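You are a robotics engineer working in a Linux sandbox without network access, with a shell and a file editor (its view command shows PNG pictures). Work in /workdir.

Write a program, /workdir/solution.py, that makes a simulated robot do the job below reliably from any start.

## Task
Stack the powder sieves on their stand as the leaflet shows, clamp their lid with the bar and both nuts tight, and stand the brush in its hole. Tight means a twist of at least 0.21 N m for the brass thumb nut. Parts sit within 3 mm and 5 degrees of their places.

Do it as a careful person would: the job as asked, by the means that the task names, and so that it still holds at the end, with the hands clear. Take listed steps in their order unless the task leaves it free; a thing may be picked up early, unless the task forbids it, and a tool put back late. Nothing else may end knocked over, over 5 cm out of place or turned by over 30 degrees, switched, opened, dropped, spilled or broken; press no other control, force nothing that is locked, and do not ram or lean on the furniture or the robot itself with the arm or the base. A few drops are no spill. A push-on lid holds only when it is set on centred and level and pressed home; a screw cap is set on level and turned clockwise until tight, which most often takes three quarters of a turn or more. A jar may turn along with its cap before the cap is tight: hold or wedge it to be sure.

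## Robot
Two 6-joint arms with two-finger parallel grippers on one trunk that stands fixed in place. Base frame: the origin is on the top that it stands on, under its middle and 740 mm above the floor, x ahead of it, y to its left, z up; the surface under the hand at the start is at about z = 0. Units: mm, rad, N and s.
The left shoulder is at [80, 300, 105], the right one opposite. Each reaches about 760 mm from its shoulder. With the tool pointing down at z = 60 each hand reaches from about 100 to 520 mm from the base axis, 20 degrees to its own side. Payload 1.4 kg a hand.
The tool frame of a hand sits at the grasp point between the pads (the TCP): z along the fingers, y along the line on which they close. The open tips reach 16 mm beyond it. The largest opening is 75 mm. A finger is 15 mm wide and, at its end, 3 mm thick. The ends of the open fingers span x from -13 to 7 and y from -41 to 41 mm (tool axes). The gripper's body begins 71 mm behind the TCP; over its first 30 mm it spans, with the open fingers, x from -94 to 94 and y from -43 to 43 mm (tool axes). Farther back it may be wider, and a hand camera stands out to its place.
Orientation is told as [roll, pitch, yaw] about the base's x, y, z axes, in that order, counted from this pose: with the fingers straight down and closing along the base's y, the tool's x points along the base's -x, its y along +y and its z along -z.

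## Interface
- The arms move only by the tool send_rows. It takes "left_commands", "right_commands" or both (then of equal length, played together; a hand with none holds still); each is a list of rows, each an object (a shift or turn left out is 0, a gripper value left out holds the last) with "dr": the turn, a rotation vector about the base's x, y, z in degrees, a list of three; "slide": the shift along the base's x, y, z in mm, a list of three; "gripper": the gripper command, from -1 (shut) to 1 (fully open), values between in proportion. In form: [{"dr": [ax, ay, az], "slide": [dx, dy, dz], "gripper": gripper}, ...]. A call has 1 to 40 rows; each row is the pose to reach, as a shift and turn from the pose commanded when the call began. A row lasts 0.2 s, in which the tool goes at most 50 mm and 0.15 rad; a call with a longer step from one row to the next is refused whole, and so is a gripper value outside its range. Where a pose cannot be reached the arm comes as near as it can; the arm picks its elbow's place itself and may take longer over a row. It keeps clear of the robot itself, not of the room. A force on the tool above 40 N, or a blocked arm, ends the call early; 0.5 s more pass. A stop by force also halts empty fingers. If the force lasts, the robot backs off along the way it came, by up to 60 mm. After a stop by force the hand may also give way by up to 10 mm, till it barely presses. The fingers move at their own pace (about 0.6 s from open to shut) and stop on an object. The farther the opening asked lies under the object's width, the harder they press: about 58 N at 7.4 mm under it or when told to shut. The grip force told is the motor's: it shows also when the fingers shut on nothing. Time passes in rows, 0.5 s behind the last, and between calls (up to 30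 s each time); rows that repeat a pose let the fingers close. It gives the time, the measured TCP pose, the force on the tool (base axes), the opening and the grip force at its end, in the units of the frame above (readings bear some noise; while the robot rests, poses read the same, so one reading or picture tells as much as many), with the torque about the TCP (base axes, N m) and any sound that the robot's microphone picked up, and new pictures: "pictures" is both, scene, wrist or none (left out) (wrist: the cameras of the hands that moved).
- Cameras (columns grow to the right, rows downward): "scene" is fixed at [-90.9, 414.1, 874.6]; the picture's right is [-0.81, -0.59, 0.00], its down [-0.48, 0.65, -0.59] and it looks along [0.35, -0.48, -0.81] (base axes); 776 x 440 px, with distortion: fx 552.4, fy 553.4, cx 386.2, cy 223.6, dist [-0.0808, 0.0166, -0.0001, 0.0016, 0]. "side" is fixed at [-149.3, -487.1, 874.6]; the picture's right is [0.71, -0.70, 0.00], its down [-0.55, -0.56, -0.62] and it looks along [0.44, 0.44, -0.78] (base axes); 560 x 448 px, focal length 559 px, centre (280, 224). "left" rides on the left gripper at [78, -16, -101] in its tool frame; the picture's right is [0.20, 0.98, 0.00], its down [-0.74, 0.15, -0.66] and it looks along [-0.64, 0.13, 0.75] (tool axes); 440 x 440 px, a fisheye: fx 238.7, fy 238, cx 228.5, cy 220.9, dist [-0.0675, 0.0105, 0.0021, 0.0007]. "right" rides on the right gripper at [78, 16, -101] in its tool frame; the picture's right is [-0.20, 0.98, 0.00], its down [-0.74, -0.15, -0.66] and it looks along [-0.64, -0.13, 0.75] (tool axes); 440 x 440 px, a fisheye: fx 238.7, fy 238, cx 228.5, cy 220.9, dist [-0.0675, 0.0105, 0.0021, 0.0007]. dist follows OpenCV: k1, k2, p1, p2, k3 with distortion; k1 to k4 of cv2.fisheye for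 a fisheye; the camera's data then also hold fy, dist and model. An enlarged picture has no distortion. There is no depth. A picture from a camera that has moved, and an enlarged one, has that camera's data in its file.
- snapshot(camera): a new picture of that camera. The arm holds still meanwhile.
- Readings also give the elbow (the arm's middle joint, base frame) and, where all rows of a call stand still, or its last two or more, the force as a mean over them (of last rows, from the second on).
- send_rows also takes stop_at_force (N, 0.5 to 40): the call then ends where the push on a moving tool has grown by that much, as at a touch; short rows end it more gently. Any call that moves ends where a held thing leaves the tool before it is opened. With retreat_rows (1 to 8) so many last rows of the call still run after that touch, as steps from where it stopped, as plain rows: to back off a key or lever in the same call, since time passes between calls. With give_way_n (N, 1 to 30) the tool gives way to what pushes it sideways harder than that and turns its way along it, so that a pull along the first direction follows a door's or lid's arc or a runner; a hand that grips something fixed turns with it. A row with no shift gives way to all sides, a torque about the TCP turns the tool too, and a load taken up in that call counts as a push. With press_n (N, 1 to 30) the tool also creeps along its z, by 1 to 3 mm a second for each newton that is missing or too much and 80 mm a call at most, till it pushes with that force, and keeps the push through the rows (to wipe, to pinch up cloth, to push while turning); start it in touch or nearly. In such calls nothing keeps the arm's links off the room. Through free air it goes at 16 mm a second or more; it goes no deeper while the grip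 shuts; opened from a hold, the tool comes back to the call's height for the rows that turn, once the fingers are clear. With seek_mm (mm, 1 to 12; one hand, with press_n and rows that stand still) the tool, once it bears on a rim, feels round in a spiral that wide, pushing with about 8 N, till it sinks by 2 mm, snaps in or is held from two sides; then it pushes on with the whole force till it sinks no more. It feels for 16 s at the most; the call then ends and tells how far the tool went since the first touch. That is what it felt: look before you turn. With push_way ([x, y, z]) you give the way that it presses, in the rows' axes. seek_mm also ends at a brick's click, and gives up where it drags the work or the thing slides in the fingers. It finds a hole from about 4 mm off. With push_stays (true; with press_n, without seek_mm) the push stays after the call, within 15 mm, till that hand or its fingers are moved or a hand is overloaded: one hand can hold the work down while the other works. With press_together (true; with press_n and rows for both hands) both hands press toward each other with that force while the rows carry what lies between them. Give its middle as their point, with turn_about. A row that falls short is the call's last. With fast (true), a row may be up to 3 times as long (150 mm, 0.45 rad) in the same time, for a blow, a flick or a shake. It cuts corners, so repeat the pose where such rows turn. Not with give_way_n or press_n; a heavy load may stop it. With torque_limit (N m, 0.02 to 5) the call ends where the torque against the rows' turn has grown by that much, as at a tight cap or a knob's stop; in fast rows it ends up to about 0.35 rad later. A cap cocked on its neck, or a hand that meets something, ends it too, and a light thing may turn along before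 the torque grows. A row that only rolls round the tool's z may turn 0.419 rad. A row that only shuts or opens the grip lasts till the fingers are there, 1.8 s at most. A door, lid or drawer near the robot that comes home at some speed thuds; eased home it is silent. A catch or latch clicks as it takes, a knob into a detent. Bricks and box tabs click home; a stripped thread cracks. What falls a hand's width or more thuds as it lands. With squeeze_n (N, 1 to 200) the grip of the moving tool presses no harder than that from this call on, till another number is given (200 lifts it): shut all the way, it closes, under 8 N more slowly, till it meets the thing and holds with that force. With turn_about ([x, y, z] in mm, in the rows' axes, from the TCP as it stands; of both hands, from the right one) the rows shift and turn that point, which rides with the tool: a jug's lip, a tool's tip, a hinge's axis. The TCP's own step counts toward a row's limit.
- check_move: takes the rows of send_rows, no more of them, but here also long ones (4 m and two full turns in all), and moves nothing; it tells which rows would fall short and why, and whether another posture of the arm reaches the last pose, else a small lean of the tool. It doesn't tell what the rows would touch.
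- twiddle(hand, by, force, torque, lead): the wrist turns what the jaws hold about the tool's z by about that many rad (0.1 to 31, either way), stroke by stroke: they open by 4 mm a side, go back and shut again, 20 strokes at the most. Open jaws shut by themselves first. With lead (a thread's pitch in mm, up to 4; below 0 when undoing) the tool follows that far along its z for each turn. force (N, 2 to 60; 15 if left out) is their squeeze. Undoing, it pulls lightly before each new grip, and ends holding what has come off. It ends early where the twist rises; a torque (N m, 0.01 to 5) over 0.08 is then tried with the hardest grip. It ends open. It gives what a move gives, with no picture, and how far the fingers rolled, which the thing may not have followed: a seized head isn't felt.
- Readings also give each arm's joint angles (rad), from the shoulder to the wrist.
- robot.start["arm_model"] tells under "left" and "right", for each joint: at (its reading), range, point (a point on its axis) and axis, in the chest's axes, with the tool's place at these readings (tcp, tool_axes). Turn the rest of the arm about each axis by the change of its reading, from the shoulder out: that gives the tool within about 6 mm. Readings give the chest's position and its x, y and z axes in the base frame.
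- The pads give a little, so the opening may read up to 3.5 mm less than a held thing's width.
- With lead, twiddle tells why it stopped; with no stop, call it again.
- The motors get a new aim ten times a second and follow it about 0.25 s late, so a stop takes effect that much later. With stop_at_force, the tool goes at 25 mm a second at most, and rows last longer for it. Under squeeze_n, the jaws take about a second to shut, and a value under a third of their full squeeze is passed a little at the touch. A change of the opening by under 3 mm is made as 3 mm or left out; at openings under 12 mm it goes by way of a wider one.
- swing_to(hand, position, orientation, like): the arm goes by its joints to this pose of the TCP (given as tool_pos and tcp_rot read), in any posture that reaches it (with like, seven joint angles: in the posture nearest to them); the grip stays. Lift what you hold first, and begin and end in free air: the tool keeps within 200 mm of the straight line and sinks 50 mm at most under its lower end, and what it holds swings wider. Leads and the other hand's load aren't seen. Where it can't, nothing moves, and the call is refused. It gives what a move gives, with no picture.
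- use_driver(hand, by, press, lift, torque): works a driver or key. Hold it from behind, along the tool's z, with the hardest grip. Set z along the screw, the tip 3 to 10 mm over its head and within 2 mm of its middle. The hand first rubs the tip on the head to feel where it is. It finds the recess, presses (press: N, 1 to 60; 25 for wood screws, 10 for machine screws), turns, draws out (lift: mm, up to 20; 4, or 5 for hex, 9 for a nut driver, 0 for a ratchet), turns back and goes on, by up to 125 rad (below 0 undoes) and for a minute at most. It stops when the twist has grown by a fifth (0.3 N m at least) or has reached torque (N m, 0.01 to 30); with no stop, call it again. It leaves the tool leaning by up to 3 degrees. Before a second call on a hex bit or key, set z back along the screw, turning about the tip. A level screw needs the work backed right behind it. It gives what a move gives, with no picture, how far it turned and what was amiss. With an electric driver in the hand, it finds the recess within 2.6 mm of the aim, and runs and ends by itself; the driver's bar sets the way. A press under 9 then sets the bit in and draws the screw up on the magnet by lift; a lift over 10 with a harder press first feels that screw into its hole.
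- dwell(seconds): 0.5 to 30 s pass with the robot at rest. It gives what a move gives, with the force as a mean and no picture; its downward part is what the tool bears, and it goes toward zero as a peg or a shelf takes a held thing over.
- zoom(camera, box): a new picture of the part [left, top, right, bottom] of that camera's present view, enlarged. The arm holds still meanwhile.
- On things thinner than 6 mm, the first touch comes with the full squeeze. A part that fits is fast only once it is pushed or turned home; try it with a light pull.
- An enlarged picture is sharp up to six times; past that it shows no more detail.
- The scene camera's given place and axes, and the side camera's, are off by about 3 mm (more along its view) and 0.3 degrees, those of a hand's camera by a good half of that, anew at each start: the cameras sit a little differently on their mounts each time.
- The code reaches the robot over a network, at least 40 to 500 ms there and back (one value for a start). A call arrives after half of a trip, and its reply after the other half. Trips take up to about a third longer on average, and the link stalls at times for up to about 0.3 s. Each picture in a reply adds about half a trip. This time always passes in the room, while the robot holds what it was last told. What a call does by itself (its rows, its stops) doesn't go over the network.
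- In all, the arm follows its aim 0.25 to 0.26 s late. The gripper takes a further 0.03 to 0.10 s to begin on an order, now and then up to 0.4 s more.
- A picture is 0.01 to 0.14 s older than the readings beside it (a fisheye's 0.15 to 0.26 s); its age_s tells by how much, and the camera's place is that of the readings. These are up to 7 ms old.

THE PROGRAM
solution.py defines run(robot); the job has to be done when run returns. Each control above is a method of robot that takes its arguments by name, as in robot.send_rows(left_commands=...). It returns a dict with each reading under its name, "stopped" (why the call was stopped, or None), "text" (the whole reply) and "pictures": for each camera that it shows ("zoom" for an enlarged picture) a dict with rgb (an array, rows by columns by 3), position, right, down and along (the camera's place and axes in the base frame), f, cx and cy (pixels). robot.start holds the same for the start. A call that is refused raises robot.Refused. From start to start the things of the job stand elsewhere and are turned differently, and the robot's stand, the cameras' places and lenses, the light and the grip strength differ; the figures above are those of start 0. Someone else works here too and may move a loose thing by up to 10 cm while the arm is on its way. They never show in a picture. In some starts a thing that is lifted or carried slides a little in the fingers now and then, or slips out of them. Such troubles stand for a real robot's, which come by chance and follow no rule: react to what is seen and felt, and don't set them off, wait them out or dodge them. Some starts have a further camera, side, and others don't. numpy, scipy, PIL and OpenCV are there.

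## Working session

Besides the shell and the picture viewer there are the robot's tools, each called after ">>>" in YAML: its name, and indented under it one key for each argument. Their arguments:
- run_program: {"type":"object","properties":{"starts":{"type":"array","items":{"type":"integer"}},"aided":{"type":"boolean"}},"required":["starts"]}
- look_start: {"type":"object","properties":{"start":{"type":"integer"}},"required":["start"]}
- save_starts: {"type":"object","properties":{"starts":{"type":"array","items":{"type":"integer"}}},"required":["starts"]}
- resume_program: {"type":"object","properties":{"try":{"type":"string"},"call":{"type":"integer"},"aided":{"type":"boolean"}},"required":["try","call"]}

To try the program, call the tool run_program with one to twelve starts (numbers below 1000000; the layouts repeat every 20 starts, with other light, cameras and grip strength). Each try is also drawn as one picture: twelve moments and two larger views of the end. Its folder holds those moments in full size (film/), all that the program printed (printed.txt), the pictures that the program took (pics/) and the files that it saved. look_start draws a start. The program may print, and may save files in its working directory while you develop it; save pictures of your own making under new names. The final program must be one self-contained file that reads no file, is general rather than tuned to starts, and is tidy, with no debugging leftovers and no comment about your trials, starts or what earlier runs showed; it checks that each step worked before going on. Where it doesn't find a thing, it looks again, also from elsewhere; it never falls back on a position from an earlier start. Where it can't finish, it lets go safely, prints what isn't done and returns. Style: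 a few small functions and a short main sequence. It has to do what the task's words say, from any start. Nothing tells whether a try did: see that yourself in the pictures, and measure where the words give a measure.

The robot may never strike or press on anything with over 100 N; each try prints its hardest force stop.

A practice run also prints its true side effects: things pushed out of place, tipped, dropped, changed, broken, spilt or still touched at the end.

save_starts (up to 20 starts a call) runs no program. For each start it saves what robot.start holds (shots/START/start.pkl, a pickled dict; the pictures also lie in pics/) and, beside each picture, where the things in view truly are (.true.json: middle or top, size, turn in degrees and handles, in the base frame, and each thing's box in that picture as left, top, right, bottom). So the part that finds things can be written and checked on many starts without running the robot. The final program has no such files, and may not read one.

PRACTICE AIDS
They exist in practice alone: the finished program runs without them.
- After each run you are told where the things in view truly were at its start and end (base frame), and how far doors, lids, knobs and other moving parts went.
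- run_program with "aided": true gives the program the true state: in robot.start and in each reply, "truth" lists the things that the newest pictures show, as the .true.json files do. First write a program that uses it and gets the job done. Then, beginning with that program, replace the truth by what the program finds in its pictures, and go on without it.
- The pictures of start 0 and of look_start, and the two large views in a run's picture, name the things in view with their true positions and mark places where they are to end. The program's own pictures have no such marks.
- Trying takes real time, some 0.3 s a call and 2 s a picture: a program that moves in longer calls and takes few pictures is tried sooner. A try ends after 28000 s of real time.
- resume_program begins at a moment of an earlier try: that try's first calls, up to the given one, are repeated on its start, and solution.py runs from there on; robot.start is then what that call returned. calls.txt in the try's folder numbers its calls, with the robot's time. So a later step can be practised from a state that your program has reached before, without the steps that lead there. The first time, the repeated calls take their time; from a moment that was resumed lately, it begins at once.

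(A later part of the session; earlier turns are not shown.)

```bash
cd /workdir && ls -la . src v && cat build.sh
```

```text
.:
total 244
drwxr-xr-x 10 agent agent  4096 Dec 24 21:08 .
drwxr-xr-x 22 root  root   4096 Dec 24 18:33 ..
drwxr-xr-x  2 agent agent  4096 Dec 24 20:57 __pycache__
-rw-r--r--  1 agent agent   907 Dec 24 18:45 ana.py
-rwxr-xr-x  1 agent agent   113 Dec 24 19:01 build.sh
-rw-r--r--  1 agent agent  5071 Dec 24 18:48 common.py
-rw-r--r--  1 agent agent  3805 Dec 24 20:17 dev_common.py
-rw-r--r--  1 agent agent  1189 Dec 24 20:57 dev_exp.py
-rw-r--r--  1 agent agent  2772 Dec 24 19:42 dev_exp_lidbar.py
-rw-r--r--  1 agent agent  4358 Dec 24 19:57 dev_job.py
-rw-r--r--  1 agent agent  4959 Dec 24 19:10 dev_place.py
-rw-r--r--  1 agent agent  1764 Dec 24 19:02 dev_survey.py
-rw-r--r--  1 agent agent  2669 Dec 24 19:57 dev_util.py
-rw-r--r--  1 agent agent   491 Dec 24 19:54 devlib.py
-rw-r--r--  1 agent agent   983 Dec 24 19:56 dims.py
-rw-r--r--  1 agent agent  2178 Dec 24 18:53 exp.py
-rw-r--r--  1 agent agent  1510 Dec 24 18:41 kin.py
-rwxr-xr-x  1 agent agent    44 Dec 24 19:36 last.sh
-rw-r--r--  1 agent agent   638 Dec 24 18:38 mont.py
drwxr-xr-x  2 agent agent  4096 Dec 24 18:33 pics
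drwxr-xr-x 33 agent agent  4096 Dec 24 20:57 runs
drwxr-xr-x 22 agent agent  4096 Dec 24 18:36 shots
-rw-r--r--  1 agent agent 45788 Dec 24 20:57 solution.py
drwxr-xr-x  2 agent agent  4096 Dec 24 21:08 src
drwxr-xr-x  2 agent agent  4096 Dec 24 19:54 src_old
drwxr-xr-x  3 agent agent  4096 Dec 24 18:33 start0
-rw-r--r--  1 agent agent   876 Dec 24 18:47 t1.py
-rw-r--r--  1 agent agent   808 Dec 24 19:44 t10.py
-rw-r--r--  1 agent agent  2191 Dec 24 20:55 t11.py
-rw-r--r--  1 agent agent   563 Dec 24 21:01 t12.py
-rw-r--r--  1 agent agent  1821 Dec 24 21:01 t13.py
-rw-r--r--  1 agent agent  1256 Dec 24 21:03 t14.py
-rw-r--r--  1 agent agent  1405 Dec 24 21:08 t15.py
-rw-r--r--  1 agent agent  1055 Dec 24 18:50 t2.py
-rw-r--r--  1 agent agent  1686 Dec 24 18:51 t3.py
-rw-r--r--  1 agent agent  1317 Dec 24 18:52 t4.py
-rw-r--r--  1 agent agent   688 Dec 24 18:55 t5.py
-rw-r--r--  1 agent agent   402 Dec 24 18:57 t6.py
-rw-r--r--  1 agent agent  1933 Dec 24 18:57 t7.py
-rw-r--r--  1 agent agent   956 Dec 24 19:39 t8.py
-rw-r--r--  1 agent agent   464 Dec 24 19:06 t9.py
-rw-r--r--  1 agent agent   262 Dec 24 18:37 truthlib.py
drwxr-xr-x  2 agent agent  4096 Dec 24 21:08 v
-rw-r--r--  1 agent agent  6348 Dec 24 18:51 vis.py

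src:
total 56
drwxr-xr-x  2 agent agent  4096 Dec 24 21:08 .
drwxr-xr-x 10 agent agent  4096 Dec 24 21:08 ..
-rw-r--r--  1 agent agent  9877 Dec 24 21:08 1_geometry.py
-rw-r--r--  1 agent agent  8899 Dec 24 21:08 2_vision.py
-rw-r--r--  1 agent agent 11684 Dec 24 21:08 3_arm.py
-rw-r--r--  1 agent agent  3992 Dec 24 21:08 4_room.py
-rw-r--r--  1 agent agent  6842 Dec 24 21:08 5_finding.py

v:
total 81828
drwxr-xr-x  2 agent agent     4096 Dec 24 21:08 .
drwxr-xr-x 10 agent agent     4096 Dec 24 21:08 ..
-rw-r--r--  1 agent agent     5729 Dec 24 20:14 6_handling_old.py
-rw-r--r--  1 agent agent  1424236 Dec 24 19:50 a.png
-rw-r--r--  1 agent agent 35617259 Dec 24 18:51 fits.pkl
-rw-r--r--  1 agent agent 35617290 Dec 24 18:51 fits2.pkl
-rw-r--r--  1 agent agent   150769 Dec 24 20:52 lay.png
-rw-r--r--  1 agent agent   463206 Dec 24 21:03 m.jpg
-rw-r--r--  1 agent agent  3162610 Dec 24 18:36 m0.png
-rw-r--r--  1 agent agent  3088795 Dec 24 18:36 m12.png
-rw-r--r--  1 agent agent   981944 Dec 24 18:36 m18.png
-rw-r--r--  1 agent agent  3234139 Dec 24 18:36 m6.png
-rw-r--r--  1 agent agent    15382 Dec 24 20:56 t.txt
#!/bin/bash
cd /workdir; cat src/*.py "$@" > solution.py; python3 -m py_compile solution.py && wc -l solution.py
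```

```bash
cd /workdir && cat src/1_geometry.py src/2_vision.py
```

```text
"""Stack the powder sieves, clamp their lid with the bar and both nuts, and stand the brush in its hole.

Places are given in the stand's frame: the origin lies on the table under the seat, y runs along the two
rods and z is up. Each arm learns its joint errors from its camera's views of the stand, and each grasp
and placement is measured with that camera just before it is made.
"""
from collections import namedtuple
from contextlib import suppress
from functools import lru_cache
from itertools import product

import cv2
import numpy as np
from numpy.linalg import inv, norm
from scipy.optimize import least_squares, linear_sum_assignment
from scipy.spatial import cKDTree
from scipy.spatial.transform import Rotation

X, Y, Z = np.eye(3)
CHANCE = np.random.default_rng(0)
DOWN = np.diag([-1.0, 1.0, -1.0])
BOARD_TOP, PLATE_TOP, ROD_TOP, RODS = 12.0, 32.0, 223.0, (55.0, -55.0)
SEAT, PITCH, THREAD_TOP, BRUSH_HOLE = 34.0, 20.0, 215.0, (-22.0, -88.0, 14.0)


class Trouble(Exception):
    """A step did not work out."""


class NoWay(Trouble):
    """A move cannot be made, and was not begun."""


# ---------------------------------------------------------------- geometry

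def pose(place=(0, 0, 0), axes=np.eye(3)):
    T = np.eye(4)
    T[:3, :3], T[:3, 3] = axes, place
    return T


def rot(vector):
    return Rotation.from_rotvec(vector).as_matrix()


def rotvec(axes):
    return Rotation.from_matrix(np.reshape(axes, (-1, 3, 3))).as_rotvec().reshape(np.shape(axes)[:-1])


def turn(axis, degrees):
    return pose(axes=rot(np.asarray(axis, float) * np.radians(degrees)))


def moved(x):
    return pose(x[:3], rot(x[3:]))


def lift(height):
    return pose(Z * height)


def apply(T, points):
    return np.asarray(points, float) @ T[:3, :3].T + T[:3, 3]


def unit(v):
    return v / np.maximum(norm(v, axis=-1, keepdims=True), 1e-9)


def difference(A, B):
    """The shift and turn that lead from pose B to pose A."""
    return np.concatenate([A[..., :3, 3] - B[..., :3, 3],
                           rotvec(A[..., :3, :3] @ np.swapaxes(B[..., :3, :3], -1, -2))], -1)


def tilt(T):
    return np.degrees(np.arccos(np.clip(T[2, 2], -1, 1)))


def hand_pose(place, yaw, lean):
    """A tool pose; with a positive lean the fingers point away from the camera's side."""
    return pose(place) @ turn(Z, yaw) @ turn(Y, -lean) @ pose(axes=DOWN)


def path(corners, step):
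    """Evenly spaced points along a line through the corners, and its direction at each."""
    corners = np.array(corners, float)
    lengths = np.r_[0, np.cumsum(norm(np.diff(corners, axis=0), axis=1))]
    at = np.linspace(0, lengths[-1], 2 * max(len(corners) // 4 + 2, int(lengths[-1] / step)) + 1)
    points = np.stack([np.interp(at, lengths, c) for c in corners.T], 1)
    return points[1::2], unit(points[2::2] - points[:-2:2])


def bearings(degrees):
    return np.c_[np.cos(np.radians(degrees)), np.sin(np.radians(degrees))]


class Prism(namedtuple('Prism', 'x y a b r foot top sides', defaults=[64])):
    """An upright solid whose outline is a rectangle with half sizes a and b and corners of radius r."""

    def rim(self, z):
        ways = bearings((np.arange(self.sides + 1) + 0.5) * 360 / self.sides)
        corners = self[:2] + np.sign(ways) * (self.a - self.r, self.b - self.r) + self.r * ways
        return np.c_[corners, [z] * len(ways)]

    def flanks(self, eye):
        """The two upright lines that bound it as seen from the eye."""
        if abs(eye[0] - self.x) < self.a + 5 and abs(eye[1] - self.y) < self.b + 5:
            return []
        foot, top = self.rim(self.foot), self.rim(self.top)
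        aside = np.angle((foot - eye) @ (1, 1j, 0) / complex(self.x - eye[0], self.y - eye[1]))
        return [(foot[i], top[i]) for i in (aside.argmin(), aside.argmax())]

    def hides(self, points, eye):
        x, y, a, b, r, foot, top, sides = self
        faces = np.vstack([np.pad(bearings(np.arange(0, 180, 15)), ((0, 0), (0, 1))), Z])
        half = np.r_[abs(faces[:-1]) @ (a - r, b - r, 0) + r * np.cos(np.pi / sides), (top - foot) / 2] - 0.3
        rates = (eye - points) @ faces.T + 1e-9
        middle, spread = ((x, y, (foot + top) / 2) - points) @ faces.T / rates, half / abs(rates)
        return np.maximum((middle - spread).max(1), 0) < np.minimum((middle + spread).min(1), 1)

    def distance(self, points):
        def outside(u, v):
            return np.where((u > 0) & (v > 0), np.hypot(u, v), np.maximum(u, v))

        x, y, z = np.moveaxis(points, -1, 0)
        aside = outside(abs(x - self.x) - self.a + self.r, abs(y - self.y) - self.b + self.r) - self.r
        return outside(aside, np.maximum(self.foot - z, z - self.top))


def drum(r, foot, top, x=0, y=0, sides=64):
    return Prism(x, y, r, r, r, foot, top, sides)


def ring(r, z, x=0, y=0):
    return drum(r, z, z, x, y).rim(z)


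class Shape:
    """Prisms and the lines that show on them. Blanks take up room and hide things, but are not looked for."""

    def __init__(self, solids, lines=(), blanks=(), step=2.0):
        self.outlined, self.solids, self.step = solids, [*solids, *blanks], step
        rims = [solid.rim(z) for solid in solids for z in (solid.foot, solid.top)]
        self.lines = [path(corners, step) for corners in [*rims, *lines]]
        self.points = np.vstack([points for points, _ in self.lines])

    def edges(self, eye):
        """Points and directions of the edges that show from the eye."""
        flanks = [path(ends, self.step) for solid in self.outlined for ends in solid.flanks(eye)]
        points, ways = map(np.vstack, zip(*self.lines, *flanks))
        seen = ~np.any([solid.hides(points, eye) for solid in self.solids] + [np.zeros(len(points))], 0)
        return points[seen], ways[seen]

    def distance(self, points):
        return np.min([solid.distance(points) for solid in self.solids], 0)


@lru_cache
def stand_shape(*load):
    """The stand with these prisms on it. The sieves among them are looked for as long as the stack is open."""
    rods = [drum(3.9, PLATE_TOP, ROD_TOP - 1.1, y=y) for y in RODS]
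    lines = [ring(r, z, y=y) for y in RODS for r, z in ((3.9, 201), (2.8, ROD_TOP))]
    lines += [ring(6.3, PLATE_TOP, *BRUSH_HOLE[:2]), ring(28, PLATE_TOP)]
    lines += [] if load else [ring(28, 39.5), ring(25, 39.5)]
    shown, unseen = (load, ()) if len(load) <= len(SIEVES) else ((), load)
    return Shape([PLATE, *rods, *shown], lines, [drum(28, PLATE_TOP, 39.5), *unseen])


BOARD, PLATE = Prism(70, -15, 160, 315, 0, -999, BOARD_TOP), Prism(0, -15, 45, 95, 5, BOARD_TOP, PLATE_TOP)
SIEVE = Shape([drum(28, 6, 26)], [ring(25, 26)])
LID = Shape([drum(27.9, 5.8, 8.8), drum(9.9, 9.8, 24.9)], [ring(27, 10)], [drum(23.5, 0, 6), drum(26.8, 6, 10)])
NUT = Shape([drum(14, 5, 16, sides=12), drum(8.4, 0.3, 5.5)], [ring(4.2, 16)], step=1)
BAR = Shape([Prism(0, 0, 70, 12, 5, 0.4, 7.9)], [ring(4.9, 7.9, x) for x in RODS], step=1.5)
BRUSH = Shape([drum(5.9, 0, 61), drum(6.4, 61, 73)], [ring(6.1, 97)], [drum(6.1, 73, 97)], step=1.5)
FINGERS = Shape([], [np.array(ends) * (1, k, 1) for k in (-1, 1) for ends in (
    [(-8.8, 37.5, 12), (-37.3, 37.5, -28)], [(-3, 37.5, 14.8), (5, 37.5, 14.8)],
    [(7, 40.3, 12), (7, 42.25, -4)], [(7, 43.55, -10), (7, 57.6, -45)])], step=1)

# How a part is taken: the height of the grip on it, where that lies in the tool's frame, the openings for
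# letting go and holding, the openings that tell of a hold, and the tool's leans and yaws against the part.
Grip = namedtuple('Grip', 'height point free hold gaps leans yaws')
ROUND = range(-180, 180, 15)
FROM_WITHIN = Grip(26, (-3, 0, 1.5), 24, 75, (30, 42), (5, 12, 20, 28, 35), ROUND)
BY_KNOB = Grip(21, (0, 0, 10), 42, 0, (15, 23), (5, 15, 25, 30, 35, 40), ROUND)
BY_FLATS = Grip(12, (0, 0, 10), 46, 0, (23, 30), (25, 30, 35, 40), ROUND)
BY_SIDES = Grip(5, (0, 0, 10), 46, 0, (19, 27), (20, 30, 35, 40, 45), (0, 180))
BY_HANDLE = Grip(46, (-1, 0, 11), 36, 0, (7, 17), (45, 50, 55), ROUND)

# How a part goes to its goal: the offsets that it passes, the height from which it is lowered, the tool's
# yaws there, the points that have to line up, and the prisms that stand for it afterwards.
Route = namedtuple('Route', 'goal way hover yaws keys prisms')
FRONT, MIDDLE = range(-60, 61, 15), [(0, 0, 0)]


def onto_stack(level, *prisms):
    way = [(x, 0, 18) for x in (-85, -55, -28, 0)]
    return Route(lift(SEAT + PITCH * level), way, 9, FRONT, MIDDLE, prisms)


# A part: its shape, how far its turn is in doubt, a patch on it (x points to the eye) and that patch's colour
# against the board's, its grip and its route.
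Part = namedtuple('Part', 'shape spin patch colour grip route')
WALLS = {'pan': (0.37, 0.38, 0.41), 'white': (0.68, 0.69, 0.71), 'blue': (0.05, 0.16, 0.39), 'yellow': (0.6, 0.45, 0.01),
         'green': (0.05, 0.28, 0.12), 'red': (0.38, 0.05, 0.03), 'black': (0.04, 0.04, 0.04)}
SIEVES, NUTS = tuple(WALLS), ('left nut', 'right nut')
PARTS = {name: Part(SIEVE, 0.01, ring(25, 21)[20:44], WALLS[name], FROM_WITHIN,
                    onto_stack(k, drum(28, 40 + PITCH * k, 60 + PITCH * k))) for k, name in enumerate(SIEVES)}
PARTS['lid'] = Part(LID, 0.01, ring(6, 25), (0.29, 0.3, 0.33), BY_KNOB, onto_stack(7, drum(28, 180, 184), drum(10, 184, 200)))
PARTS['bar'] = Part(BAR, 0.05, ring(8, 8), (0.73, 0.74, 0.77), BY_SIDES, Route(
    lift(200), [(0, 0, 55), (0, 0, 33)], 27, (-90, 90), [(x, 0, 0) for x in RODS], [Prism(0, 0, 12, 70, 5, 200, 208)]))
for nut, y in zip(NUTS, RODS):
    PARTS[nut] = Part(NUT, 0.15, ring(9, 16), (0.72, 0.55, 0.17), BY_FLATS, Route(
        pose((0, y, THREAD_TOP)), [(0, 0, 40), (0, 0, 18)], 11, ROUND, MIDDLE, [drum(14, 210, 231, y=y)]))
PARTS['brush'] = Part(BRUSH, 0.01, path([(5.9, 0, 30), (5.9, 0, 58)], 2)[0], (0.55, 0.31, 0.14), BY_HANDLE, Route(
    pose(BRUSH_HOLE), [(0, 0, 55), (0, 0, 29)], 21, ROUND, MIDDLE, [drum(8.5, 14, 111, *BRUSH_HOLE[:2])]))

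# ---------------------------------------------------------------- seeing

class View:
    """A hand camera's picture together with the camera's pose."""

    def __init__(self, picture, camera):
        self.lens, self.camera, self.eye = picture, camera, camera[:3, 3]
        self.image = cv2.GaussianBlur(picture['rgb'].astype(np.float32), (0, 0), 0.7)
        self.directions, self.depth = None, np.pad(np.full(np.subtract(self.image.shape[:2], 8), 1e4, np.float32), 4)
        if picture.get('model') == 'fisheye':
            rows, columns = np.indices(self.depth.shape)
            self.depth[np.hypot(columns - picture['cx'], rows - picture['cy']) > picture['f'] * 0.98] = 0

    def without(self, *clouds):
        """Leave out what lies behind these clouds of points."""
        for cloud in clouds:
            hull = cv2.convexHull(np.int32(np.clip(self.project(cloud), -3e4, 3e4)))
            cover = cv2.fillConvexPoly(np.full_like(self.depth, 1e4), hull, norm(cloud - self.eye, axis=1).min())
            self.depth = np.minimum(self.depth, cover)
        return self

    def project(self, points):
        x, y, z = np.moveaxis((np.asarray(points, float) - self.eye) @ self.camera[:3, :3], -1, 0)
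        if self.lens.get('model') == 'fisheye':
            r = np.maximum(np.hypot(x, y), 1e-9)
            angle = np.arctan2(r, z)
            gain = angle * np.polyval([*self.lens['dist'][::-1], 1], angle ** 2) / r
        else:
            gain = 1 / np.maximum(z, 1e-3)
        return np.stack([self.lens['cx'] + self.lens['f'] * gain * x,
                         self.lens['cy'] + self.lens.get('fy', self.lens['f']) * gain * y], -1) - 0.5

    def shows(self, points):
        pixels = np.clip(self.project(points).round(), 0, np.subtract(self.depth.shape[::-1], 1)).astype(int)
        return self.depth[pixels[..., 1], pixels[..., 0]] > norm(points - self.eye, axis=-1)

    def sample(self, pixels, image=None):
        return cv2.remap(self.image if image is None else image, np.float32(pixels), None, cv2.INTER_LINEAR,
                         borderMode=cv2.BORDER_REPLICATE)

    def outline(self, shape, T):
        """The shape's visible edge points, with their pixels, normals and weights in the picture."""
        points, ways = shape.edges(apply(inv(T), self.eye))
        points, ways = apply(T, points), ways @ T[:3, :3].T
        pixels = self.project(points)
        seen, along = self.shows(points), unit(self.project(points + 0.2 * ways) - pixels)
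        weights = norm(np.cross(ways, unit(points - self.eye)), axis=1)[seen]
        return points[seen], pixels[seen], along[seen, ::-1] * (1, -1), weights / max(weights.sum(), 1)

    def edges_near(self, pixels, normals, reach):
        """Offsets and strengths of the picture's edges along each normal."""
        steps = np.arange(-reach - 2, reach + 3)
        track = pixels[:, None] + steps[:, None] * normals[:, None]
        aside = 1.5 * normals[:, None, ::-1] * (1, -1)
        left, right = self.sample(track + aside), self.sample(track - aside)
        colour = (left + right + self.sample(track)) / 3
        slope = norm(colour[:, 2:] - colour[:, :-2], axis=2) / 2
        before, here, after = slope[:, :-2], slope[:, 1:-1], slope[:, 2:]
        straight = norm(left - right, axis=2)[:, 2:-2] < 1.5 * here
        peak = (here >= before) & (here > after) & (here > 1.2) & straight
        offsets = steps[2:-2] + peak * 0.5 * (before - after) / np.minimum(before - 2 * here + after, -1e-9)
        return offsets, peak * here / (here + 1 + 0.015 * colour[:, 2:-2].mean(2))

    def fit(self, shape, T, slack, frame=None, start=None, reaches=(12, 8, 5, 3, 2, 2)):
        """Move the shape onto the picture's edges; gives its pose and the share of its outline that is found.

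        The slack tells how far it is likely to be shifted along, and turned about, the axes of the frame.
        """
        frame, prior = T if frame is None else frame, np.array(slack, float) ** -2
        rest = inv(frame) @ T
        x = np.zeros(6) if start is None else difference(inv(frame) @ start @ inv(rest), pose())
        for reach in reaches:
            points, pixels, normals, weights = self.outline(shape, frame @ moved(x) @ rest)
            if len(points) < 20:
                return T, 0.0
            offsets, strengths = self.edges_near(pixels, normals, reach)
            shift = np.stack([((self.project(points + 0.1 * a) - pixels) * normals).sum(1) * 10
                              for a in frame[:3, :3].T], 1)
            J, step = np.c_[shift, np.cross(apply(inv(frame), points) - x[:3], shift)], np.zeros(6)
            rows = np.arange(len(points))
            for width in reach * np.array([0.6, 0.45, 0.35, 0.3]):
                match = strengths * np.exp(-0.5 * ((offsets - (J @ step)[:, None]) / width) ** 2)
                best = match.argmax(1)
                weighed = 60 * J.T * weights * match[rows, best] / width ** 2
                step = np.linalg.solve(weighed @ J + np.diag(prior), weighed @ offsets[rows, best] - prior * x)
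            x = x + step
        found = (strengths * np.exp(-0.5 * (offsets - (J @ step)[:, None]) ** 2)).max(1) @ weights
        return frame @ moved(x) @ rest, found - 0.004 * prior @ x ** 2

    def edge_field(self):
        """The edges' doubled direction at each pixel, of length 1 where they are clear."""
        if self.directions is None:
            field = ((cv2.Sobel(self.image, -1, 1, 0) + 1j * cv2.Sobel(self.image, -1, 0, 1)) ** 2).sum(2)
            field *= (self.depth > 90) / (abs(field) + (8 + 0.12 * self.image.mean(2)) ** 2)
            self.directions = cv2.GaussianBlur(np.float32(np.dstack([field.real, field.imag])), (0, 0), 1.5)
        return self.directions

    def scan(self, shape, poses):
        """How well the worst half of the shape's outline matches the picture at each of these poses."""
        eyes = unit(np.einsum('nij,ni->nj', poses[:, :3, :3], self.eye - poses[:, :3, 3]))
        aspects, members = np.unique(np.round(4 * eyes) @ (1, 16, 256), return_index=True, return_inverse=True)[1:]
        scores = np.zeros(len(poses))
        for i, first in enumerate(aspects):
            points, ways = shape.edges(300 * eyes[first])
            T, every = poses[members == i], 1 + len(points) // 50
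            pixels, ahead = (self.project(p[::every] @ np.swapaxes(T[:, :3, :3], 1, 2) + T[:, None, :3, 3])
                             for p in (points, points + ways))
            match = (self.sample(pixels, self.edge_field()) @ (1, -1j) * (unit(ahead - pixels) @ (1j, -1)) ** 2).real
            halves = (points - points.mean(0))[::every] @ np.transpose([X, -X, Y, -Y]) > 0
            scores[members == i] = (match @ halves / np.maximum(halves.sum(0), 1)).min(1)
        return scores

    def slide(self, shape, T, reach):
        """Swing the shape about the eye, by so many millimetres at most, to where its outline matches best."""
        points, pixels, normals, weights = self.outline(shape, T)
        if len(points) < 20:
            return T
        middle = points.mean(0)
        reach = min(80, int(reach * self.lens['f'] / norm(middle - self.eye)))
        field = np.pad(self.edge_field(), ((reach, reach), (reach, reach), (0, 0)))
        doubled = np.float32(np.c_[normals[:, 0] ** 2 - normals[:, 1] ** 2, 2 * normals.prod(1)] * weights[:, None])
        every = 1 + len(points) // 150
        score = sum(field[y:y + 2 * reach + 1, x:x + 2 * reach + 1] @ way
                    for (x, y), way in zip(pixels[::every].round().astype(int), doubled[::every]))
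        shift = np.array(np.unravel_index(score.argmax(), score.shape))[::-1] - reach
        across = np.linalg.svd([middle - self.eye])[2][1:]
        aside = np.linalg.solve((self.project(middle + across) - self.project(middle)).T, shift) @ across
        swing = rot(np.cross(unit(middle - self.eye), aside) / norm(middle - self.eye))
        return pose(self.eye - swing @ self.eye, swing) @ T

    def search(self, shape, T, slack, frame=None, tries=8):
        """The best of several fits that start from different poses within the slack."""
        frame = T if frame is None else frame
        best = self.fit(shape, T, slack, frame)
        for x in np.vstack([np.zeros(6), CHANCE.normal(0, 0.8, (tries, 6)) * slack]):
            start = self.slide(shape, frame @ moved(x) @ inv(frame) @ T, 2 * max(slack))
            best = max(best, self.fit(shape, T, slack, frame, start), key=lambda found: found[1])
            if best[1] > 0.75:
                break
        return best

    def tint(self, part, T, white):
        """The colour of the part's patch against the given white."""
        x, y, _ = apply(inv(T), self.eye)
        pixels = self.project(apply(T @ turn(Z, np.degrees(np.arctan2(y, x))), part.patch))
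        return np.percentile(self.sample(pixels[None])[0], 35, axis=0) / white
```

```bash
cd /workdir && cat src/3_arm.py src/4_room.py
```

```text
# ---------------------------------------------------------------- the arms

FRICTION = np.array([1.5, 1.5, 2.5, 6, 8, 8]) * 1e-3
FINGER_RIM = [(7, 16, 3), (7, -6, 5), (7, -52, 24), (7, -66, 24), (-94, -66, 24), (-94, -55, 24), (-60, -42, 19),
              (-44, -28, 14), (-25, -8, 6), (-6, 16, 3), (7, 16, 3)]


def hand_parts(gap):
    """Points that outline each finger and the gripper's body."""
    fingers = [[[(x, k * (gap / 2 + outer * thick), z) for x, z, thick in FINGER_RIM] for outer in (0, 1)]
               + [[(7, k * (gap / 2 + 24), -53), (-90, k * (gap / 2 + 24), -53)]] for k in (-1, 1)]
    body = [[(x, y, z) for x, y in ((3, 42), (3, -42), (-90, -42), (-90, 42), (3, 42))] for z in (-68, -95)]
    return [np.array([p for rim in part for a, b in zip(rim, rim[1:]) for p in [a, *path([a, b], 7)[0]]])
            for part in fingers + [body]]


class Arm:
    """One arm: its kinematics, corrected by what its camera has seen, and its motions."""

    def __init__(self, robot, side):
        self.robot, self.side, self.sign = robot, side, 1 if side == 'left' else -1
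        model, chest = robot.start['arm_model'][side], np.array(robot.start['chest position'])
        used = [i for i, axis in enumerate(model['axis']) if norm(axis) > 0.5]
        self.rest, self.limits = np.array(model['at'])[used], np.array(model['range'])[used].T
        self.pivots, self.axes = np.array(model['point'])[used] + chest, unit(np.array(model['axis'])[used])
        self.rest_tool = pose(model['tcp'] + chest, rot(rotvec(np.transpose(model['tool_axes']))))
        self.offsets, self.base = np.zeros(6), np.array([-270.0, -25.0, 0.0])
        self.sightings, self.bias, self.q, self.drift = [], np.zeros(6), self.rest, pose()
        self.load, self.held, self.other, self.white = None, pose(), None, np.array([205, 190, 165])
        self.read(robot.start)
        self.aim = self.reading
        self.lens = picture = robot.start['pictures'][side]
        axes = rot(rotvec(np.transpose([picture['right'], picture['down'], picture['along']])))
        self.mount = inv(self.reading) @ pose(picture['position'], axes)
        fingers, _ = View(picture, self.mount).fit(FINGERS, pose(), np.repeat([3, 0.001], 3), reaches=(8, 5, 3, 2))
        self.mount = inv(fingers) @ self.mount

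    def read(self, reply):
        axes = Rotation.from_euler('xyz', reply[self.side + '_tcp_rot']).as_matrix() @ DOWN
        self.reply, self.reading = reply, pose(reply[self.side + '_tool_pos'], axes)
        self.q = self.solve(self.reading, self.q)[0]
        self.gap, self.force = reply[self.side + '_finger_gap'], np.array(reply[self.side + '_contact_force'])

    def chain(self, q):
        """The tool's pose as the motors tell it, and each joint's place and axis."""
        T, pivots, axes = np.broadcast_to(np.eye(4), q.shape[:-1] + (4, 4)), [], []
        for i, (pivot, axis) in enumerate(zip(self.pivots, self.axes)):
            pivots.append(T[..., :3, :3] @ pivot + T[..., :3, 3])
            axes.append(T[..., :3, :3] @ axis)
            angle, cross = (q[..., i] - self.rest[i])[..., None, None], np.cross(np.eye(3), axis)
            screw = np.zeros((4, 4))
            screw[:3, :3], screw[:3, 3] = cross, -cross @ pivot
            T = T @ (np.eye(4) + np.sin(angle) * screw + (1 - np.cos(angle)) * screw @ screw)
        return T @ self.rest_tool, np.stack(pivots, -2), np.stack(axes, -2)

    def solve(self, T, q):
        for _ in range(40):
            at, pivots, axes = self.chain(q)
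            error = difference(T, at) * np.repeat([1, 200], 3)
            if abs(error).max() < 0.01:
                break
            J = np.concatenate([np.cross(axes, at[..., None, :3, 3] - pivots), 200 * axes], -1)
            step = np.linalg.solve(J @ np.swapaxes(J, -1, -2) + 20 * np.eye(6), J @ error[..., None])[..., 0]
            q = np.clip(q + step / np.maximum(1, abs(step).max(-1, keepdims=True) / 0.5),
                        self.limits[0] - 0.2, self.limits[1] + 0.2)
        return q, abs(error).max(-1) < 0.3

    def tool(self, q=None):
        """Where the tool truly is."""
        return self.drift @ pose(self.base) @ self.chain((self.q if q is None else q) + self.offsets)[0]

    def joints(self, T):
        """Joint readings that bring the tool to T, and how far they stay from their limits."""
        T = inv(self.drift @ pose(self.base)) @ np.asarray(T)
        q = np.tile(self.rest, T.shape[:-2] + (1,))
        wrist = T[..., :3, 3] - 170 * T[..., :3, 2] - 44 * T[..., :3, 0] - self.pivots[0]
        q[..., 0] = np.arctan2(wrist[..., 1], wrist[..., 0]) * self.axes[0, 2]
        q[..., 5] = np.clip(-difference(T, self.chain(q)[0])[..., 5] * -self.axes[5, 2], -2, 2)
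        q, reached = self.solve(T, q)
        q = q - self.offsets
        return q, np.where(reached, np.minimum(q - self.limits[0], self.limits[1] - q).min(-1), -1)

    def learn(self, stand):
        """Refit the joint errors and the base's place to a new sighting of the stand."""
        self.sightings.append((self.q, inv(stand) @ self.tool()))
        q, seen = map(np.array, zip(*self.sightings))

        def misfit(x):
            errors = difference(pose(x[6:]) @ self.chain(q + x[:6])[0], seen) / np.repeat([1.5, 0.005], 3)
            return np.r_[errors.ravel(), x[:6] / [0.05, 0.04, 0.04, 0.04, 0.04, 0.05], x[8] / 3]

        x = least_squares(misfit, np.r_[self.offsets, self.base], loss='soft_l1', f_scale=2).x
        self.offsets, self.base = x[:6], x[6:]

    def look(self, points=None, margin=0):
        """A picture of the hand's camera, enlarged on the points and a margin round them if any are given."""
        camera = self.tool() @ self.mount
        if points is None:
            picture = self.robot.snapshot(camera=self.side)['pictures'][self.side]
        else:
            size = self.lens['rgb'].shape[1::-1]
            pixels = np.clip(View(self.lens, camera).project(points), 0, size)
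            margin *= self.lens['f'] / norm(points - camera[:3, 3], axis=1).mean()
            middle, half = (pixels.min(0) + pixels.max(0)) / 2, max(np.ptp(pixels, axis=0).max() / 2 + margin, 30)
            box = np.clip([middle - half, middle + half], 0, size).astype(int)
            picture = self.robot.zoom(camera=self.side, box=box.ravel().tolist())['pictures']['zoom']
        hands = [apply(arm.tool(), part) for arm in (self, self.other) for part in hand_parts(arm.gap)]
        return View(picture, camera).without(*(part for part in hands if apply(inv(camera), part)[:, 2].max() > 50))

    def rows(self, poses):
        steps = difference(np.array(poses), self.aim)
        return [{'slide': step[:3].tolist(), 'dr': np.degrees(step[3:]).tolist()} for step in steps]

    def send(self, poses, grip=None, **options):
        """Command poses as the motors tell them; tells whether a stop that was asked for ended the motion."""
        for first in range(0, len(poses), 40):
            part = poses[first:first + 40]
            rows = self.rows(part)
            if grip is not None:
                rows[0]['gripper'] = float(np.clip(grip / 37.5 - 1, -1, 1))
            self.read(self.robot.send_rows(**{self.side + '_commands': rows}, **options))
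            self.aim, stopped = part[-1], self.reply['stopped']
            if stopped or 'short' in self.reply['text']:
                self.aim = self.reading
                if stopped and 'asked' in stopped:
                    return True
                raise Trouble(stopped or 'the arm fell short')
        return False

    def track(self, corners, step=30):
        """Poses to command for a way through these joint angles, each joint led by its friction."""
        way, last = [], self.q
        lag = self.solve(self.aim, self.q)[0] - self.q
        if abs(lag).max() > 0.03:
            way += list(self.q + np.linspace(lag, 0 * lag, 2 + int(abs(lag).max() / 0.04))[1:])
        for q in corners:
            ends = self.chain(np.linspace(last, q, 5))[0]
            moves = difference(ends[1:], ends[:-1])
            count = 1 + int(4 * max(norm(moves[:, :3], axis=1).max() / step, norm(moves[:, 3:], axis=1).max() / 0.11))
            lead = FRICTION * np.clip((q - last) / 0.002, -1, 1)
            way += list(np.linspace(last, q, count + 1)[1:] + lead + self.bias)
            last = q
        return list(self.chain(np.clip(way + way[-1:], self.limits[0] + 0.005, self.limits[1] - 0.005))[0])

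    def follow(self, corners, step=30, **options):
        return self.send(self.track(corners, step), **options)

    def settle(self, T, within=0.6, step=30, **options):
        """Go to T and work off what the soft joints leave over."""
        q, margin = self.joints(T)
        if margin < 0:
            raise Trouble('out of reach')
        for _ in range(6):
            self.follow([q], step, **options)
            error = difference(self.tool(), T)
            if norm(error[:3]) < within and norm(error[3:]) < within / 60:
                break
            self.bias = np.clip(self.bias + 0.35 * (q - self.q), -0.05, 0.05)

    def glide(self, T, step, **options):
        """Go straight to T, by so many millimetres a row."""
        start = self.tool()
        move = difference(T, start)
        shares = np.linspace(0, 1, 2 + int(norm(move[:3]) / 15))[1:]
        q, margin = self.joints([pose(start[:3, 3] + k * move[:3], rot(k * move[3:]) @ start[:3, :3]) for k in shares])
        if margin.min() < 0:
            raise Trouble('out of reach')
        return self.follow(q, step, **options)

    def grip(self, gap, **options):
        self.send([self.aim] * 3, grip=gap, **options)

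    def body(self, q, gap):
        """Balls that outline the hand, its load and the forearm at these joint angles."""
        T, pivots, _ = self.chain(q)
        camera = np.array([84, -17 * self.sign, -108])
        points = hand_parts(gap) + ([apply(self.held, PARTS[self.load].shape.points[::5])] if self.load else [])
        balls = np.vstack([np.pad(np.vstack(points), ((0, 0), (0, 1))), [(*camera, 21)],
                           [(-44, 0, z, 33) for z in range(-100, -200, -20)],
                           [(*p, 7) for p in path([(-15, 0, -125), camera], 12)[0]]])
        hand = np.einsum('...ij,mj->...mi', T[..., :3, :3], balls[:, :3]) + T[..., None, :3, 3]
        links = np.moveaxis(np.vstack([np.linspace(pivots[..., i, :], pivots[..., i + 1, :], n)
                                       for i, n in ((2, 9), (3, 3))]), 0, -2)
        return np.concatenate([hand, links], -2), np.r_[balls[:, 3], [42] * 12], pivots

    def placed(self, q, gap):
        """The same balls where they truly are."""
        points, radii, _ = self.body(q + self.offsets, gap)
        return apply(self.drift, points + self.base), radii

    def carrying(self, T):
        """The tool's pose that brings the held part to T."""
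        return T @ inv(self.held)

    def beside(self, x, y, z, yaw, lean):
        """A tool pose that is given in the robot's frame as for the left arm."""
        return pose(self.base) @ hand_pose((x, y * self.sign, z), yaw * self.sign, lean)

    def high(self, q):
        """Joint angles that hold the hand high up on the same bearing."""
        return np.array([q[0], -0.35, 1.2, 1.3, q[4], q[5]])

    def check(self, corners):
        """The robot's own word on whether it can go this way."""
        poses = self.track(corners)
        rows = self.rows(poses[::-1][::1 + len(poses) // 40][::-1])
        return self.robot.check_move(**{self.side + '_commands': rows})['text']

    def can_reach(self, *corners):
        return 'fall short' not in self.check([self.high(self.q), self.high(corners[0]), *corners])


# ---------------------------------------------------------------- the room

FURNITURE = [(Shape([BOARD, *(Prism(0, y - 15, 999, 300, 0, 0, 120) for y in (-880, 880))], step=999), pose()),
             (Shape([Prism(100, 0, 100, 330, 0, -50, 285)], step=999), pose((246, 0, 0)) @ turn(Y, 20))]
MOUNTS = Shape([drum(50, 0, 50), drum(42, 0, 130, -8), drum(45, 0, 300, -50),
                drum(58, 0, 110, 60, 300), drum(58, 0, 110, 60, -300)])


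class Room:
    """The two arms, what stands where, and the ways between it."""

    def __init__(self, robot):
        self.arms = left, right = Arm(robot, 'left'), Arm(robot, 'right')
        left.other, right.other = right, left
        self.stand, self.stack, self.floor = pose(), [], 100
        self.loose, self.things, self.tints = list(PARTS), {}, {}

    def clearance(self, arm, q, gap, skip=(), others=()):
        """The least room between the arm at these joint angles and anything else, the robot included."""
        points, radii = arm.placed(q, gap)
        solids = FURNITURE + [(stand_shape(*self.stack), self.stand)] * ('stand' not in skip)
        solids += [(PARTS[name].shape, T) for name, T in self.things.items() if name not in skip]
        gaps = [points[..., 2] - self.floor] + [shape.distance(apply(inv(T), points)) for shape, T in solids]
        balls, sizes = arm.other.placed(np.array([arm.other.q, *others]), arm.other.gap)
        for size in np.unique(sizes):
            gaps.append(cKDTree(balls[:, sizes == size].reshape(-1, 3)).query(points, 1, 0.05, 2, 160)[0] - size - 25)
        points, _, pivots = arm.body(q, gap)
        hand, bone = points - pivots[..., 1:2, :], unit(pivots[..., 2:3, :] - pivots[..., 1:2, :])
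        aside = norm(hand - np.maximum((hand * bone).sum(-1, keepdims=True), 0) * bone, axis=-1) - 52
        aside[..., -12:] = np.inf
        return (np.min(gaps + [aside, MOUNTS.distance(points)], 0) - radii).min(-1)

    def ease(self, arm, poses, gap, **options):
        """How easily the hand takes each row of these poses: its least room and joint margin."""
        q, margin = arm.joints(poses)
        merit = margin.min(1) * 120
        good = merit > 0
        if good.any():
            merit[good] = np.minimum(merit[good], self.clearance(arm, q[good], gap, **options).min(1) + 5)
        return merit

    def travel(self, arm, T, grip=None):
        """Bring the tool to T, by way of one or two other places if something is in the way."""
        arm.drift = pose()
        start, (goal, margin), gap = arm.q, arm.joints(T), max(arm.gap, grip or 0)
        ends = self.clearance(arm, np.array([start, goal]), gap)
        if min(ends[1], margin) < 0 or not arm.can_reach(goal):
            raise NoWay('there is no room for the hand')

        def free(way):
            q = np.vstack([np.linspace(a, b, 2 + int(abs(a - b).max() / 0.04)) for a, b in zip(way, way[1:])])
            need = np.minimum(25, np.minimum(ends[0] + 20 * norm(q - start, axis=1),
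                                             ends[1] + 20 * norm(q - goal, axis=1)) - 2)
            return all((self.clearance(arm, q[k::4], gap) > need[k::4]).all() for k in range(min(4, len(q))))

        def via(near):
            pull = CHANCE.uniform(0, 1, 6) * CHANCE.uniform(0, 1)
            q = near + pull * (arm.high(near) - near) + CHANCE.normal(0, 0.08, 6)
            return np.clip(q, arm.limits[0] + 0.05, arm.limits[1] - 0.05)

        ways = [[start, via(start), via(goal), goal] for _ in range(150)]
        ways += [[start, via(start + (goal - start) * CHANCE.uniform()), goal] for _ in range(100)]
        for way in sorted(ways + [[start, goal]], key=lambda way: norm(np.diff(way, axis=0), axis=1).sum()):
            if free(way) and 'fall short' not in arm.check(way[1:]):
                return arm.follow(way[1:], grip=grip)
        raise NoWay('there is no free way')

    def park(self, *arms):
        for arm in arms:
            self.travel(arm, arm.beside(300, 380, 280, 10, 35))
```

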